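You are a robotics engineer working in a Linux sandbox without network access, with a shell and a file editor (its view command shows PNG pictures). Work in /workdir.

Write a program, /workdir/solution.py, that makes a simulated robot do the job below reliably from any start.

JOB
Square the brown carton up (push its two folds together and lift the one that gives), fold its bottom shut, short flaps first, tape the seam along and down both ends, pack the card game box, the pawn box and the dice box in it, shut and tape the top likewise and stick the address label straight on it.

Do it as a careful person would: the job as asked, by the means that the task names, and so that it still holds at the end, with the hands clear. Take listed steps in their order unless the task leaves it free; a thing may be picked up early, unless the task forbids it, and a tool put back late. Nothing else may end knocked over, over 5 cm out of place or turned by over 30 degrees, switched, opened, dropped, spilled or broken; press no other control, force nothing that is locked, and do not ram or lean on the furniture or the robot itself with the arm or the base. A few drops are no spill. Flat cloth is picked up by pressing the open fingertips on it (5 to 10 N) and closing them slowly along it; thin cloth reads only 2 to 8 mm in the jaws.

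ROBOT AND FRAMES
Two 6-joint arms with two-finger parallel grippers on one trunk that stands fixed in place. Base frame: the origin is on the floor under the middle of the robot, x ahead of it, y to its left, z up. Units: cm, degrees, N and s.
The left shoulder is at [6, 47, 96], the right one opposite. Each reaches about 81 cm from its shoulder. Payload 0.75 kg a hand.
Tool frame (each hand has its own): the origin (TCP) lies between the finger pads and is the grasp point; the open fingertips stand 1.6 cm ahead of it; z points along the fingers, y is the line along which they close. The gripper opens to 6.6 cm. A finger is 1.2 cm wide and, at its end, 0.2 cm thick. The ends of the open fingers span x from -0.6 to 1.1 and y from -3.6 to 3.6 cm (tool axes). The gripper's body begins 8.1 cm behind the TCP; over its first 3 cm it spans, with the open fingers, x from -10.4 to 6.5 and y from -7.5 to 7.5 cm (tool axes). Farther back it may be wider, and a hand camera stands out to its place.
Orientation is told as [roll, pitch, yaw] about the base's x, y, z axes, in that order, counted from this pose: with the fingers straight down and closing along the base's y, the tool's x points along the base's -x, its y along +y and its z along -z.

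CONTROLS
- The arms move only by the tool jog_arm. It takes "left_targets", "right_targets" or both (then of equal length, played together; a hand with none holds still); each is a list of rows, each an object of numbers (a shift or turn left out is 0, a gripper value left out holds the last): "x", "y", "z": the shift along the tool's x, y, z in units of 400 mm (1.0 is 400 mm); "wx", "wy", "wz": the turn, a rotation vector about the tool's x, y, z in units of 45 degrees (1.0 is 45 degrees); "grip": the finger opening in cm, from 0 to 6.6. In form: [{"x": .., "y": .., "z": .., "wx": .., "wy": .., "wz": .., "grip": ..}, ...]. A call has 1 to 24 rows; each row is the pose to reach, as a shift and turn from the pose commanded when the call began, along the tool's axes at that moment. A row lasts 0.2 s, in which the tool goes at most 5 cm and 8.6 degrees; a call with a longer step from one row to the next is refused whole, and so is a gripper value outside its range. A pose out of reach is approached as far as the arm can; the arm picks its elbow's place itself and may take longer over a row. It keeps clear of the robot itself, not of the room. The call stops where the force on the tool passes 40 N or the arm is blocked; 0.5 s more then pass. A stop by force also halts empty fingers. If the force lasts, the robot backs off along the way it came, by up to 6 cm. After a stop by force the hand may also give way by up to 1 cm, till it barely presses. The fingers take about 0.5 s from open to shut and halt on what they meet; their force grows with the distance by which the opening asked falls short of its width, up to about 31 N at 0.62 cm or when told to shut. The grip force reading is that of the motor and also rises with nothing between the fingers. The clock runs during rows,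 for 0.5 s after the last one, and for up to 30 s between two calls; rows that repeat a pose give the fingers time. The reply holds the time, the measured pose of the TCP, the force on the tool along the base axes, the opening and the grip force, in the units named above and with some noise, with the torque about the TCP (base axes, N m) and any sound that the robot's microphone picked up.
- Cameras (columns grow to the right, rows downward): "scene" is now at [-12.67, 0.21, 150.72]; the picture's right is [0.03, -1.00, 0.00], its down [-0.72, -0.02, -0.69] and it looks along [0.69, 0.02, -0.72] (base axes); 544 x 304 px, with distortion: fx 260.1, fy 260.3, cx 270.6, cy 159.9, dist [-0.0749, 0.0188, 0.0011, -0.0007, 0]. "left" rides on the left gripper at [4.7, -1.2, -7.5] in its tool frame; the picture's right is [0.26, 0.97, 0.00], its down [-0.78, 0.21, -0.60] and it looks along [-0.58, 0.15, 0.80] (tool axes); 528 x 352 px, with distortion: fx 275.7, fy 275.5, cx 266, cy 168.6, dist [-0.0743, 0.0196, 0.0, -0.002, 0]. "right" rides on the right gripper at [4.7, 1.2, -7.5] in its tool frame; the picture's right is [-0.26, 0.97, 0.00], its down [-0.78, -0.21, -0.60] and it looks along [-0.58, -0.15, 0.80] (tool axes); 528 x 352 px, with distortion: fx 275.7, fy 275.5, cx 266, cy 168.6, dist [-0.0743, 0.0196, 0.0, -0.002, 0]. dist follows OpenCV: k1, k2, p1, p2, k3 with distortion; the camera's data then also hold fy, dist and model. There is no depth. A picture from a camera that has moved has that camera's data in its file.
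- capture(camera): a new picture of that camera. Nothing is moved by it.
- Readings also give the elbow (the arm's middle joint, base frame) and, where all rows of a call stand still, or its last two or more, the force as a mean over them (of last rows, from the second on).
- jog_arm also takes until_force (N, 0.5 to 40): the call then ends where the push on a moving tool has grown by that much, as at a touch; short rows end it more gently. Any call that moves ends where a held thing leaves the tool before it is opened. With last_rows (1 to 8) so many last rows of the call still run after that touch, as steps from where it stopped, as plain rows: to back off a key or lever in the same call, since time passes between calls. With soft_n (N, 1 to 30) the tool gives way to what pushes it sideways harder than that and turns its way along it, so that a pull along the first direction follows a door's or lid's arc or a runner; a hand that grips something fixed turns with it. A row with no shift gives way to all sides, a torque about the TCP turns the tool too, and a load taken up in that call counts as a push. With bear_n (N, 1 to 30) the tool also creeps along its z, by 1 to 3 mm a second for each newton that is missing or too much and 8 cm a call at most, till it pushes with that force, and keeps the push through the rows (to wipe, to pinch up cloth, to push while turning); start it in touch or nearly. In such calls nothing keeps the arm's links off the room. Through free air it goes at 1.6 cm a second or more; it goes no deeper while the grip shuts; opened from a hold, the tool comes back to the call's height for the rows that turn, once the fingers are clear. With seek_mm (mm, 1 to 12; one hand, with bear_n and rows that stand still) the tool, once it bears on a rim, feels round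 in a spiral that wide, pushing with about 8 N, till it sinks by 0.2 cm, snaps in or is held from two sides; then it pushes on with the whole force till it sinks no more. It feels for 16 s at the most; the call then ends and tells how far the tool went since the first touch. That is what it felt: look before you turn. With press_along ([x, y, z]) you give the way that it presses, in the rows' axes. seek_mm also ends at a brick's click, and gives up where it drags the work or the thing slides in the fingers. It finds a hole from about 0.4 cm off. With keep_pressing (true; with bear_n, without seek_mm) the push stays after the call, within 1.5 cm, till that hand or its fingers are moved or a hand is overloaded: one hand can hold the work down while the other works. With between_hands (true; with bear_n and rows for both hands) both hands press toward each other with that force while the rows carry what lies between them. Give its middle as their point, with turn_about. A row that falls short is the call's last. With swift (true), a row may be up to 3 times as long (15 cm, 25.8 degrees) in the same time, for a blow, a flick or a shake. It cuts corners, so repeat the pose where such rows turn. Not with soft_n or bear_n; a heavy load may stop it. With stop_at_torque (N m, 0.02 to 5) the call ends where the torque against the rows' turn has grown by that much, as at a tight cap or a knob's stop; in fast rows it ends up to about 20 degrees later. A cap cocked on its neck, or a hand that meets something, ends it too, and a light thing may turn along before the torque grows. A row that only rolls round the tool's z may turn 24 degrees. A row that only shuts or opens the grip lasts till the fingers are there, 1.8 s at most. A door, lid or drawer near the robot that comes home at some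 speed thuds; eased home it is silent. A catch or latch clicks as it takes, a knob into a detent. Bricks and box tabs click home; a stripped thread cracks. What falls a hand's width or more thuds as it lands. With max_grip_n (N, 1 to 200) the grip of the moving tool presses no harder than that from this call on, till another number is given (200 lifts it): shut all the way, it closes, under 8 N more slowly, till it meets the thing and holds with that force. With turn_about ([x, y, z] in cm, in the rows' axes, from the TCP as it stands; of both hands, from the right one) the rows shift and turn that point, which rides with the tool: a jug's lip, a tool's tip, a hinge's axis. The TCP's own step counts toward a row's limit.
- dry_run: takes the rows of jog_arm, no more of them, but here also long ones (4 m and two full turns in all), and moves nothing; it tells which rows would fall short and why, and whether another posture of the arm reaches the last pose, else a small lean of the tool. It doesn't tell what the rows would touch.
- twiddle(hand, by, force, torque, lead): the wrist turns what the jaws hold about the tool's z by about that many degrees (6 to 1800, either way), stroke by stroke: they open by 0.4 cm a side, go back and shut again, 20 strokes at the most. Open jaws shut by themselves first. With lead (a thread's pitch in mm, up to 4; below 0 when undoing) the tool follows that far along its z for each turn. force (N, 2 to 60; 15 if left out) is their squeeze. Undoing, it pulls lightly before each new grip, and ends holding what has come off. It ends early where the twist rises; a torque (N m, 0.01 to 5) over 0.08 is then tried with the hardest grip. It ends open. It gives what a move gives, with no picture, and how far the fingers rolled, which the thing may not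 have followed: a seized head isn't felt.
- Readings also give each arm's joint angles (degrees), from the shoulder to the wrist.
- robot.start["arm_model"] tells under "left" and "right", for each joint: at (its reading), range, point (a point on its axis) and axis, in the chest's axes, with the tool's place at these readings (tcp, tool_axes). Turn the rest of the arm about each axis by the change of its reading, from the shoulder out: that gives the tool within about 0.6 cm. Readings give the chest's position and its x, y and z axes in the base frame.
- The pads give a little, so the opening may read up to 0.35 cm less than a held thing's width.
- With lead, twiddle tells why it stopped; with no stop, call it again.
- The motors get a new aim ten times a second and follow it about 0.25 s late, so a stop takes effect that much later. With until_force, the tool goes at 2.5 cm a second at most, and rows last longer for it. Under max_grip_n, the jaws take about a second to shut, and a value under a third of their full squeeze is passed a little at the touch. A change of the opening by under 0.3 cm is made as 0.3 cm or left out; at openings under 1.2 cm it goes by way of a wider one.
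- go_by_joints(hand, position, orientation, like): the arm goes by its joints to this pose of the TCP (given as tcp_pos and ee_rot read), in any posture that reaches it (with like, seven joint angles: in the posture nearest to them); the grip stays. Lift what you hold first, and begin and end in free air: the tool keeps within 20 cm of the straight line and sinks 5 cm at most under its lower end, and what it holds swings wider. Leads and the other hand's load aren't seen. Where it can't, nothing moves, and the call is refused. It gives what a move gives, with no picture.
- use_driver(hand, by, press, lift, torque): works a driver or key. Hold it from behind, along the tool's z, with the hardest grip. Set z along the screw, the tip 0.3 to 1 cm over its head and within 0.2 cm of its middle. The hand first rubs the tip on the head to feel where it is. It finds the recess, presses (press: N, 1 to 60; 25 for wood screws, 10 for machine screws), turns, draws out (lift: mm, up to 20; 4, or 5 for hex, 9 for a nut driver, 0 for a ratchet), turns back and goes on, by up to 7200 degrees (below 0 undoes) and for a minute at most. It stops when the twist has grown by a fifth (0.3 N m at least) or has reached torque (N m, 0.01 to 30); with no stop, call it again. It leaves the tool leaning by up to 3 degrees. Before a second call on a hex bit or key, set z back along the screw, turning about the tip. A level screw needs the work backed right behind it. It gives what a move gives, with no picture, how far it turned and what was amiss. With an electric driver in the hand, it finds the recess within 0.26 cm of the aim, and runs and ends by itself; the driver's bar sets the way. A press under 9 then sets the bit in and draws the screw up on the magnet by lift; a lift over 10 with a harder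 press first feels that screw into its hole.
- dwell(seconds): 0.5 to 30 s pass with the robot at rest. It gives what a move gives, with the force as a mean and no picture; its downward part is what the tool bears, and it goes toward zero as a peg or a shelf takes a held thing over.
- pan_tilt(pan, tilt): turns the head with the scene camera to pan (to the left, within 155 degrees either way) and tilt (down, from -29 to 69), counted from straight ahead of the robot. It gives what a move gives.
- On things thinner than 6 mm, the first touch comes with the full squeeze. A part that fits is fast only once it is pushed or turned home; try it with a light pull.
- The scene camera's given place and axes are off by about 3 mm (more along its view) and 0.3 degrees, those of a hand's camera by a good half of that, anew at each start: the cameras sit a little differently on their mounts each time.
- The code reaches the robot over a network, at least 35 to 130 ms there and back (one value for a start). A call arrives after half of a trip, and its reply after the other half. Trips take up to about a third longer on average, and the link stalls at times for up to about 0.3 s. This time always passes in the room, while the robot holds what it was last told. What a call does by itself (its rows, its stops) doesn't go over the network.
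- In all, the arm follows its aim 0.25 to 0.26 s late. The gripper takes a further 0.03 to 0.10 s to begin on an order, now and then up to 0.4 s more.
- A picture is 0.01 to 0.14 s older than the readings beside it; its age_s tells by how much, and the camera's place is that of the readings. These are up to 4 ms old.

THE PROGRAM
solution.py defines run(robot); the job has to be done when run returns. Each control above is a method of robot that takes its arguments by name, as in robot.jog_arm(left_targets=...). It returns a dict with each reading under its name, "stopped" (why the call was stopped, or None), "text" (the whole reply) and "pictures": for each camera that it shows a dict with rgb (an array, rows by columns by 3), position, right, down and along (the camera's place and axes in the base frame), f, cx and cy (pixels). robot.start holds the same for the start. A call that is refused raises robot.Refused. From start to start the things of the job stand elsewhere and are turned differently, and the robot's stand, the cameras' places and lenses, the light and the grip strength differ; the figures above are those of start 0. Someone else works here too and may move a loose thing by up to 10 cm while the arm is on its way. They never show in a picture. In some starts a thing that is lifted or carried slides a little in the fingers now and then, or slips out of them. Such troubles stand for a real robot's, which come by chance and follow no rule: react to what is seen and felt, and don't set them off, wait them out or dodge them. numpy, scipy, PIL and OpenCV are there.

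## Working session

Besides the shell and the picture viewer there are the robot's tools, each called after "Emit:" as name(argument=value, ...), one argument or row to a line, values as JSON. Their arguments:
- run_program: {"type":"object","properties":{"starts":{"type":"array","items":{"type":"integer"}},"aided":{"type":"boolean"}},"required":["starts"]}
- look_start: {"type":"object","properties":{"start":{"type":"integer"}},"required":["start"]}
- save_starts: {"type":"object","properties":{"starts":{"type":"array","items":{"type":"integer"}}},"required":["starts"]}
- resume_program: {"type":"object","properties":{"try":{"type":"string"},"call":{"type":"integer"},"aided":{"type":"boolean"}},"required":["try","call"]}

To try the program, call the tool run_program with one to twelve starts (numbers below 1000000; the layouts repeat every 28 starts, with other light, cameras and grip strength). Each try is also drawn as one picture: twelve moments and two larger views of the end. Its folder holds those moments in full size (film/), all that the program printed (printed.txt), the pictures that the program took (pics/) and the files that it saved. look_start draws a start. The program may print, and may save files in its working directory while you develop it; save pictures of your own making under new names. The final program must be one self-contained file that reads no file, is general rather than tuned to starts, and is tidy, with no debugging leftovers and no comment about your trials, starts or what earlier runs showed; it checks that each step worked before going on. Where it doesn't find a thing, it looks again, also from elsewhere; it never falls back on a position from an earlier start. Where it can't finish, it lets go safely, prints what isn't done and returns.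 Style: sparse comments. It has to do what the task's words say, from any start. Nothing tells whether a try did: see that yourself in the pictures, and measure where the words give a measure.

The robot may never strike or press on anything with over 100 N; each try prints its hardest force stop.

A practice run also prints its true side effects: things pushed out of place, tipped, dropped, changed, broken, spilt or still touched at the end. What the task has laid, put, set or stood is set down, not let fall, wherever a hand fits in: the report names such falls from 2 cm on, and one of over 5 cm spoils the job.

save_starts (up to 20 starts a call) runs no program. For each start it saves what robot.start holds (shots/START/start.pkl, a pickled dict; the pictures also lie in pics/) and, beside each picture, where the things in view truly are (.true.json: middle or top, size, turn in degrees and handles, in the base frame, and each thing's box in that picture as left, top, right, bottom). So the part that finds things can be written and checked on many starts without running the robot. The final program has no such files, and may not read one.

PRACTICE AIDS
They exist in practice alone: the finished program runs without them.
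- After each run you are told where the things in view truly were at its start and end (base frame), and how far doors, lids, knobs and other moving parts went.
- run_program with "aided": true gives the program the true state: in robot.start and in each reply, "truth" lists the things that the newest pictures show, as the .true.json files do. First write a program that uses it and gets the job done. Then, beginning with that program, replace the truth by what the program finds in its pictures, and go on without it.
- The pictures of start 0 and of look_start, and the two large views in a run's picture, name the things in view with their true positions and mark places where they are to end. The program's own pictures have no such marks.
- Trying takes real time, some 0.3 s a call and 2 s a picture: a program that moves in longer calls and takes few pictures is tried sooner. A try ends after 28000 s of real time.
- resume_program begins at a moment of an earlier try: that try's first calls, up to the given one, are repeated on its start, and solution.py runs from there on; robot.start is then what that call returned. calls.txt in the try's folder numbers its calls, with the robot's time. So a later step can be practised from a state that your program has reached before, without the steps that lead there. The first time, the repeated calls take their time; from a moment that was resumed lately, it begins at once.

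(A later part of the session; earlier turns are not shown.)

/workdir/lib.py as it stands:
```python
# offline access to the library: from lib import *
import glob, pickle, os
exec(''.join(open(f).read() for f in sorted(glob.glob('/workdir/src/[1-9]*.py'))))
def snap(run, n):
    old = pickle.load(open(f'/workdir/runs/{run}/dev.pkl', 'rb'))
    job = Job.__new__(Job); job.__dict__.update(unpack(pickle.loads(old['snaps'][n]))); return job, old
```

```bash
cd /workdir && ls && wc -l src/*.py exp/*.py dry.py lib.py
```

```text
__pycache__
dev.py
dry.py
exp
layouts.py
lg
lib.py
mk
mont.py
old
pics
rect.py
runs
see
shape.py
shots
solution.py
src
start0
t_cal.py
t_fit.py
t_fit2.py
t_grid.py
t_gun.py
tmp
  172 src/10_geom.py
  265 src/20_arm.py
   95 src/30_board.py
   29 src/40_carton.py
  118 src/45_tape.py
   46 src/50_job.py
  114 src/90_dev.py
   20 exp/a.py
   17 exp/b.py
   84 exp/common.py
   16 exp/id.py
   42 exp/stand.py
   48 dry.py
    6 lib.py
 1072 total
```

```bash
cd /workdir && cat src/10_geom.py src/20_arm.py
```

```text
"""Squares a carton, tapes its bottom, packs it, tapes its top and labels it. Units: cm, degrees."""
import copy

import cv2
import numpy as np
from scipy.optimize import least_squares
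from scipy.spatial.transform import Rotation

X, Y, Z = np.eye(3)
DOWN = np.diag([-1.0, 1.0, -1.0])
TABLE = 75.9


class Failed(Exception):
    pass


def vec(*a):
    return np.array(a, float)


def unit(v):
    return np.asarray(v, float) / np.linalg.norm(v)


def turn(w):
    return cv2.Rodrigues(np.radians(np.asarray(w, float)))[0]


def turn_of(R):
    return Rotation.from_matrix(R).as_rotvec(degrees=True)


def from_rpy(angles):
    return Rotation.from_euler('xyz', angles, degrees=True).as_matrix() @ DOWN


def to_rpy(R):
    return Rotation.from_matrix(R @ DOWN).as_euler('xyz', degrees=True)


def aim(z, y):
    """Axes with this z and a y as near to the given one as can be."""
    z = unit(z)
    y = unit(y - z * (z @ y))
    return np.column_stack([np.cross(y, z), y, z])


def sind(a):
    return np.sin(np.radians(a))


def cosd(a):
    return np.cos(np.radians(a))


def wrap(a, period=360):
    return (a + period / 2) % period - period / 2


class Pose:
    def __init__(self, p=(0, 0, 0), R=np.eye(3)):
        self.p, self.R = np.array(p, float), np.array(R, float)

    def __matmul__(self, other):
        if isinstance(other, Pose):
            return Pose(self.p + self.R @ other.p, self.R @ other.R)
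        return self.p + np.asarray(other, float) @ self.R.T

    def inv(self):
        return Pose(-self.R.T @ self.p, self.R.T)

    def shifted(self, d):
        return Pose(self.p + d, self.R)

    def turned(self, w, about=None):
        about = self.p if about is None else about
        return Pose(about + turn(w) @ (self.p - about), turn(w) @ self.R)

    def nudged(self, x):
        return Pose(self.p + x[3:6], turn(x[:3]) @ self.R)

    def minus(self, other):
        return np.r_[turn_of(self.R @ other.R.T), self.p - other.p]

    def toward(self, other, part):
        return self.nudged(other.minus(self) * part)

    @property
    def yaw(self):
        return np.degrees(np.arctan2(self.R[1, 0], self.R[0, 0]))


def flat_pose(x, y, yaw, z=TABLE):
    return Pose((x, y, z), turn(Z * yaw))


class Camera:
    def __init__(self, picture):
        self.rgb = np.asarray(picture['rgb'])
        self.image = self.rgb.astype(np.float32)
        axes = np.column_stack([picture[k] for k in ('right', 'down', 'along')])
        self.pose = Pose(picture['position'], Rotation.from_matrix(axes).as_matrix())
        self.f = vec(picture['f'], picture.get('fy', picture['f']))
        self.centre = vec(picture['cx'], picture['cy'])
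        self.dist = np.array(picture.get('dist', np.zeros(5)), float)

    def at(self, pose):
        other = copy.copy(self)
        other.pose = pose
        return other

    def project(self, points):
        c = (points - self.pose.p) @ self.pose.R
        depth = np.maximum(c[..., 2], 1e-3)
        x, y = c[..., 0] / depth, c[..., 1] / depth
        k1, k2, p1, p2, k3 = self.dist
        r2 = np.minimum(x * x + y * y, 2.5)
        gain = 1 + r2 * (k1 + r2 * (k2 + r2 * k3))
        u = x * gain + 2 * p1 * x * y + p2 * (r2 + 2 * x * x)
        v = y * gain + 2 * p2 * x * y + p1 * (r2 + 2 * y * y)
        return np.clip(np.stack([u, v], -1) * self.f + self.centre, -3000, 3000)

    def rays(self, pixels):
        K = np.array([[self.f[0], 0, self.centre[0]], [0, self.f[1], self.centre[1]], [0, 0, 1]])
        flat = cv2.undistortPoints(np.asarray(pixels, float).reshape(-1, 1, 2), K, self.dist).reshape(-1, 2)
        return np.c_[flat, np.ones(len(flat))] @ self.pose.R.T

    def on_level(self, pixels, z):
        rays = self.rays(pixels)
        return self.pose.p + rays * (z - self.pose.p[2]) / rays[:, 2:]

    def pixels(self, uv, image=None):
        """Values at these pixels; not a number outside the picture."""
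        image = self.image if image is None else image
        uv = np.asarray(uv, np.float32)
        flat = uv.reshape(-1, 2)
        padded = np.resize(flat, (len(flat) // 1024 + 1, 1024, 2))
        out = cv2.remap(image, padded, None, cv2.INTER_LINEAR, borderMode=cv2.BORDER_CONSTANT,
                        borderValue=(np.nan,) * 4)
        return out.reshape(-1, *image.shape[2:])[:len(flat)].reshape(*uv.shape[:-1], *image.shape[2:])

    def sample(self, points, image=None):
        return self.pixels(self.project(points), image)

    def across(self, points, tangents, reach, half=0.4):
        """Colour profiles across lines, in half pixels from their left to their right as seen."""
        uv = self.project(points)
        along = self.project(points + tangents * half) - uv
        normal = np.c_[-along[:, 1], along[:, 0]] / (np.linalg.norm(along, axis=1, keepdims=True) + 1e-9)
        steps = np.arange(-reach, reach + 0.01, 0.5)[None, :, None] * normal[:, None]
        profiles = sum(self.pixels((uv + k * along)[:, None] + steps) for k in (-1, -0.5, 0, 0.5, 1)) / 5
        return uv, normal, profiles


def peaks(response):
    """Offset (pixels from the middle) and height of each profile's best inner peak."""
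    response = np.nan_to_num(response)
    rows, best = np.arange(len(response)), response.argmax(1)
    inner = np.clip(best, 1, response.shape[1] - 2)
    a, b, c = (response[rows, inner + k] for k in (-1, 0, 1))
    fine = np.clip(0.5 * (a - c) / (a - 2 * b + c - 1e-9), -0.5, 0.5)
    return (inner + fine - (response.shape[1] - 1) / 2) / 2, np.where(best == inner, b, 0)


def saturation(rgb):
    return (rgb.max(-1) - rgb.min(-1)) / (rgb.max(-1) + 5)


def tip(p, R, at=(0, 0, 1.6)):
    """The tool pose that puts the fingertips, or another point of the tool, at p."""
    return Pose(np.asarray(p, float) - R @ np.asarray(at, float), R)


JOINTS = [0, 1, 3, 4, 5, 6]
# Degrees by which a joint trails: by friction alone, and per kg m of load by friction and by giving way.
LAG = vec(0.17, 0.27, 0.25, 0.22, 0.18, 0.28)
LOAD_LAG = vec(0.0, 0.8, 0.7, 2.0, 1.0, 1.0)
SAG = vec(3.0, 1.35, 1.35, 4.0, 3.0, 4.0)
STIFFNESS = vec(1.05, 4.6, 4.0, 0.6, 1.1, 0.18)  # N m per degree
MOST_STRAIN = vec(3.0, 0.0, 0.0, 2.0, 1.2, 1.0)
# Joint offsets, then the camera's turn and shift on its mount, then the shift of the arm's foot.
CALIBRATION_SPREAD = np.r_[[2.5] * 6, [0.2] * 3, [0.2] * 3, 0.7, 0.7, 0.15]


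class Arm:
    """Kinematics of one arm, with what pictures of the board have told about its errors."""

    def __init__(self, name, start):
        model, chest = start['arm_model'][name], np.array(start['chest position'], float)
        self.name, self.side = name, 1 if name == 'left' else -1
        self.home = np.array(model['at'])[JOINTS]
        self.limits = np.array(model['range'])[JOINTS]
        self.points = np.array(model['point'])[JOINTS] + chest
        self.axes = np.array([unit(model['axis'][j]) for j in JOINTS])
        self.tool = Pose(model['tcp'] + chest, Rotation.from_matrix(np.array(model['tool_axes']).T).as_matrix())
        self.errors = np.zeros(len(CALIBRATION_SPREAD))
        self.doubt = np.diag(CALIBRATION_SPREAD ** 2)
        self.load, self.contact = (0.0, np.zeros(3)), Z
        self.trim = np.zeros(6)
        self.read(start)
        self.mount = self.reading.inv() @ Camera(start['pictures'][name]).pose
        self.restart()

    def read(self, reply):
        self.reading = Pose(reply[self.name + '_tcp_pos'], from_rpy(reply[self.name + '_ee_rot']))
        self.joints = np.array(reply[self.name + '_joint angles'])[JOINTS]
        self.force = np.array(reply[self.name + '_ft_force'])
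        self.opening = reply[self.name + '_gripper_width']

    def restart(self, command=None):
        self.command = self.reading if command is None else command
        self.goal, self.goal_joints = self.pose, self.joints + self.errors[:6]
        self.lead, self.push, self.strain = np.zeros(6), np.zeros(3), np.zeros(6)

    def chain(self, q):
        R, t, points, axes = np.eye(3), np.zeros(3), [], []
        for point, axis, angle in zip(self.points, self.axes, q - self.home):
            points.append(R @ point + t)
            axes.append(R @ axis)
            step = turn(axis * angle)
            t, R = t + R @ (point - step @ point), R @ step
        return Pose(t, R) @ self.tool, np.array(points), np.array(axes)

    @property
    def bounds(self):
        return self.limits.T + self.errors[:6] + [[2], [-2]]

    def solve(self, pose, q, rounds=30, free_wrist=False):
        """True joint angles near q for this pose, and how far they miss it."""
        pose = pose.shifted(-self.errors[12:])
        low, high = self.bounds + free_wrist * np.outer([-999, 999], [0, 0, 0, 1, 1, 1])
        for _ in range(rounds):
            now, points, axes = self.chain(q)
            miss = np.r_[pose.p - now.p, 20 * cv2.Rodrigues(pose.R @ now.R.T)[0].ravel()]
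            if np.linalg.norm(miss) < 0.01:
                break
            J = np.vstack([np.cross(axes, now.p - points).T, 20 * axes.T])
            step = np.degrees(J.T @ np.linalg.solve(J @ J.T + 0.3 * np.eye(6), miss))
            q = np.clip(q + step / max(1, np.abs(step).max() / 20), low, high)
        return q, np.linalg.norm(miss)

    def postures(self, pose):
        """The joint angles for this pose with the wrist bent either way."""
        wrist = pose @ (-20 * Z) - self.points[1]
        seed = vec(-self.side * np.degrees(np.arctan2(wrist[1], wrist[0])), 10, 90, 0, 60, 0)
        q, miss = self.solve(pose, seed, rounds=80, free_wrist=True)
        both = [wrap(q), wrap(q * [1, 1, 1, 1, -1, 1] + [0, 0, 0, 180, 0, 180])]
        return [q for q, miss in (self.solve(pose, q) for q in both) if miss < 0.3]

    def follow(self, q, poses):
        """Joint angles along straight legs through the poses; None if out of reach or if the wrist would whirl."""
        track = [q]
        for a, b in zip(poses, poses[1:]):
            gap = b.minus(a)
            count = int(max(np.linalg.norm(gap[:3]) / 8, np.linalg.norm(gap[3:]) / 3)) + 1
            for i in range(count):
                q, miss = self.solve(a.toward(b, (i + 1) / count), q)
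                if miss > 0.5 or np.abs(q - track[-1]).max() > 25:
                    return None
                track.append(q)
        return np.array(track)

    def best_track(self, poses):
        """The easiest way through the poses from any posture, with its cost."""
        tracks = [t for t in (self.follow(q, poses) for q in self.postures(poses[0])) if t is not None]
        costs = [np.abs(np.diff(t, axis=0)).max(initial=0) + np.abs(t[0] - self.goal_joints).max() / 20
                 + np.maximum(15 - np.minimum(t - self.bounds[0], self.bounds[1] - t), 0).max() for t in tracks]
        return (tracks[np.argmin(costs)], min(costs)) if tracks else (None, np.inf)

    def true_pose(self, errors):
        change = self.chain(self.joints + errors[:6])[0].minus(self.chain(self.joints)[0])
        return self.reading.nudged(change).shifted(errors[12:])

    @property
    def pose(self):
        return self.true_pose(self.errors)

    @property
    def eye(self):
        return self.mount.nudged(self.errors[6:12])

    def camera_pose(self, errors=None):
        errors = self.errors if errors is None else errors
        return self.true_pose(errors) @ self.mount.nudged(errors[6:12])

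    def learn(self, seen, spread):
        """Kalman update with a camera pose measured on the board."""
        noise = spread + np.diag(np.repeat([0.15, 0.08], 3) ** 2)
        errors = self.errors.copy()
        for _ in range(2):
            guess = self.camera_pose(errors)
            H = np.array([self.camera_pose(errors + 0.1 * e).minus(guess) * 10 for e in np.eye(len(errors))]).T
            gain = self.doubt @ H.T @ np.linalg.inv(H @ self.doubt @ H.T + noise)
            errors = self.errors + gain @ (seen.minus(guess) + H @ (errors - self.errors))
        change = errors - self.errors
        self.errors, self.doubt = errors, self.doubt - gain @ H @ self.doubt
        self.goal_joints = self.goal_joints + change[:6]
        self.goal = self.chain(self.goal_joints)[0].shifted(errors[12:])

    def levers(self, q):
        tool, points, axes = self.chain(q)
        return np.cross(axes, tool @ self.contact - points) / 100

    def torques(self, q):
        """What the weight of the arm and its load puts on each joint (kg m)."""
        tool, points, axes = self.chain(q)
        masses = ((0.8, 0.35 * points[1] + 0.65 * points[2], 2), (0.75, (points[2] + tool @ (-20 * Z)) / 2, 3),
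                  (0.8, tool @ (-11 * Z), 6), (self.load[0], tool @ self.load[1], 6))
        return sum(mass * np.cross(axes, at - points)[:, 2] * (np.arange(6) < joints) for mass, at, joints in masses) / -100

    def twist(self):
        """The torque (N m) that the hand exerts about its own axis, from how far that joint trails."""
        ahead = self.solve(self.command.shifted(self.errors[12:]), self.joints)[0]
        return STIFFNESS[5] * (ahead[5] - self.joints[5])

    def needed_strain(self):
        """How far to lead the soft joints so that they stop giving way to the present load."""
        miss = self.goal_joints - self.joints - self.errors[:6]
        return np.clip(self.strain + 0.8 * miss, -MOST_STRAIN, MOST_STRAIN)

    def plan(self, poses, push, strain, ramp):
        """For each pose the push (N), the joint angles, the side of their friction, and the pose to command."""
        q, lead, steps = self.goal_joints, self.lead, []
        efforts = np.linspace(np.r_[self.push, self.strain], np.r_[push, strain], ramp + 1)
        for k, pose in enumerate(poses):
            push, strain = np.split(efforts[min(k + 1, ramp)], [3])
            after, miss = self.solve(pose, q)
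            if miss > 1.5:
                raise Failed(f'the {self.name} hand cannot reach {np.round(pose.p)}')
            torques = self.torques(after)
            q, lead = after, np.clip(lead + 6 * (after - q), -1, 1)
            ahead = lead * (LAG + LOAD_LAG * np.abs(torques)) - SAG * torques + self.trim
            ahead = ahead + self.levers(q) @ push / STIFFNESS + strain
            steps.append((pose, push, strain, q, lead, self.chain(q - self.errors[:6] + ahead)[0]))
        return steps

    def row(self, command, grip):
        local = self.command.inv() @ command
        values = np.r_[local.p / 40, turn_of(local.R) / 45]
        row = dict(zip(('x', 'y', 'z', 'wx', 'wy', 'wz'), map(float, values)))
        return row if grip is None else dict(row, grip=float(grip))


class Body:
    """Both arms and the cameras, moved along paths of true poses."""

    def __init__(self, robot):
        self.robot = robot
        self.left, self.right = Arm('left', robot.start), Arm('right', robot.start)
        self.sounds = ''

    def take(self, reply):
        self.left.read(reply)
        self.right.read(reply)
        self.sounds += str(reply.get('heard') or '')
        return reply

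    def heard(self, sound):
        """Whether this sound has come since the last time of asking."""
        found, self.sounds = sound in self.sounds, self.sounds.replace(sound, '')
        return found

    def drive(self, paths, speed=15.0, grip=None, push=None, firm=False, spin=32.0, **options):
        """Plays {arm: poses} together at this speed (cm/s); tells why it stopped, if it did."""
        fine, ramp = {arm: [arm.goal] for arm in paths}, 0
        pushes = {arm: np.zeros(3) if push is None else push.get(arm, np.zeros(3)) for arm in paths}
        change = max(np.linalg.norm(pushes[arm] - arm.push) for arm in paths)
        for k in range(max(map(len, paths.values()))):
            legs = {arm: (fine[arm][-1], poses[min(k, len(poses) - 1)]) for arm, poses in paths.items()}
            gaps = [b.minus(a) for a, b in legs.values()]
            count = max(max(np.linalg.norm(g[3:]) / speed, np.linalg.norm(g[:3]) / spin) for g in gaps)
            count = max(1, int(np.ceil(max(count / 0.2, 0 if k else change / 2.5) - 1e-6)))
            ramp = ramp or count
            for arm, (a, b) in legs.items():
                fine[arm] += [a.toward(b, (i + 1) / count) for i in range(count)]
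        plans = {arm: arm.plan(poses[1:], pushes[arm], arm.needed_strain() * firm, ramp) for arm, poses in fine.items()}
        grips = grip if isinstance(grip, dict) else dict.fromkeys(paths, grip)
        for first in range(0, len(next(iter(plans.values()))), 24):
            parts = {arm: steps[first:first + 24] for arm, steps in plans.items()}
            rows = {arm.name + '_targets': [arm.row(step[-1], grips.get(arm)) for step in part]
                    for arm, part in parts.items()}
            reply = self.take(self.robot.jog_arm(**rows, **options))
            for arm, part in parts.items():
                arm.goal, arm.push, arm.strain, arm.goal_joints, arm.lead, arm.command = part[-1]
                if reply['stopped']:
                    arm.restart()
            if reply['stopped']:
                return reply['stopped']
        return None

    def move(self, arm, *poses, **options):
        return self.drive({arm: poses}, **options)

    def settle(self, *arms, within=0.2, tries=2):
        """Trims the command until the readings are at the goal; for free air only."""
        for _ in range(tries):
            misses = {arm: arm.goal.minus(arm.pose) for arm in arms}
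            off = [arm for arm, m in misses.items() if np.linalg.norm(m * np.repeat([0.2, 1], 3)) > within]
            if not off:
                return
            for arm in off:
                miss = arm.goal_joints - arm.joints - arm.errors[:6]
                miss[np.abs(miss) < 0.12] = 0
                arm.trim = np.clip(arm.trim + 0.7 * miss * (np.abs(arm.lead) == 1), -1.5, 1.5)
                arm.lead = np.where(miss == 0, arm.lead, np.sign(miss))
            self.drive({arm: [arm.goal] for arm in off})

    def grip(self, arm, opening, **options):
        row = arm.row(arm.command, opening)
        return self.take(self.robot.jog_arm(**{arm.name + '_targets': [row] * 3}, **options))['stopped']

    def jump(self, arm, pose, like=None):
        """Goes by the joints, which also makes the commanded pose known."""
        q, _ = arm.solve(pose, arm.goal_joints if like is None else like, rounds=100)
        q = q - arm.errors[:6]
        command = arm.chain(q)[0]
        reply = self.take(self.robot.go_by_joints(hand=arm.name, position=command.p.tolist(),
                                                  orientation=to_rpy(command.R).tolist(),
                                                  like=np.insert(q, 2, 0).tolist()))
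        arm.restart(None if reply['stopped'] else command)
        if reply['stopped']:
            raise Failed(f'the {arm.name} arm was stopped: {reply["stopped"]}')
        arm.goal, arm.goal_joints = pose, q + arm.errors[:6]

    def reach(self, arm, pose, then=(), **options):
        """Goes to the pose in a posture from which the further poses can be followed."""
        track, _ = arm.best_track([pose, *then])
        if track is None:
            raise Failed(f'the {arm.name} arm has no posture for the work at {np.round(pose.p)}')
        straight = arm.follow(arm.goal_joints, [arm.goal, pose])
        if straight is None or np.abs(straight[-1] - track[0]).max() > 20:
            self.jump(arm, pose, track[0])
        return self.move(arm, pose, **options)

    def picture(self, name):
        return Camera(self.robot.capture(camera=name)['pictures'][name])
```

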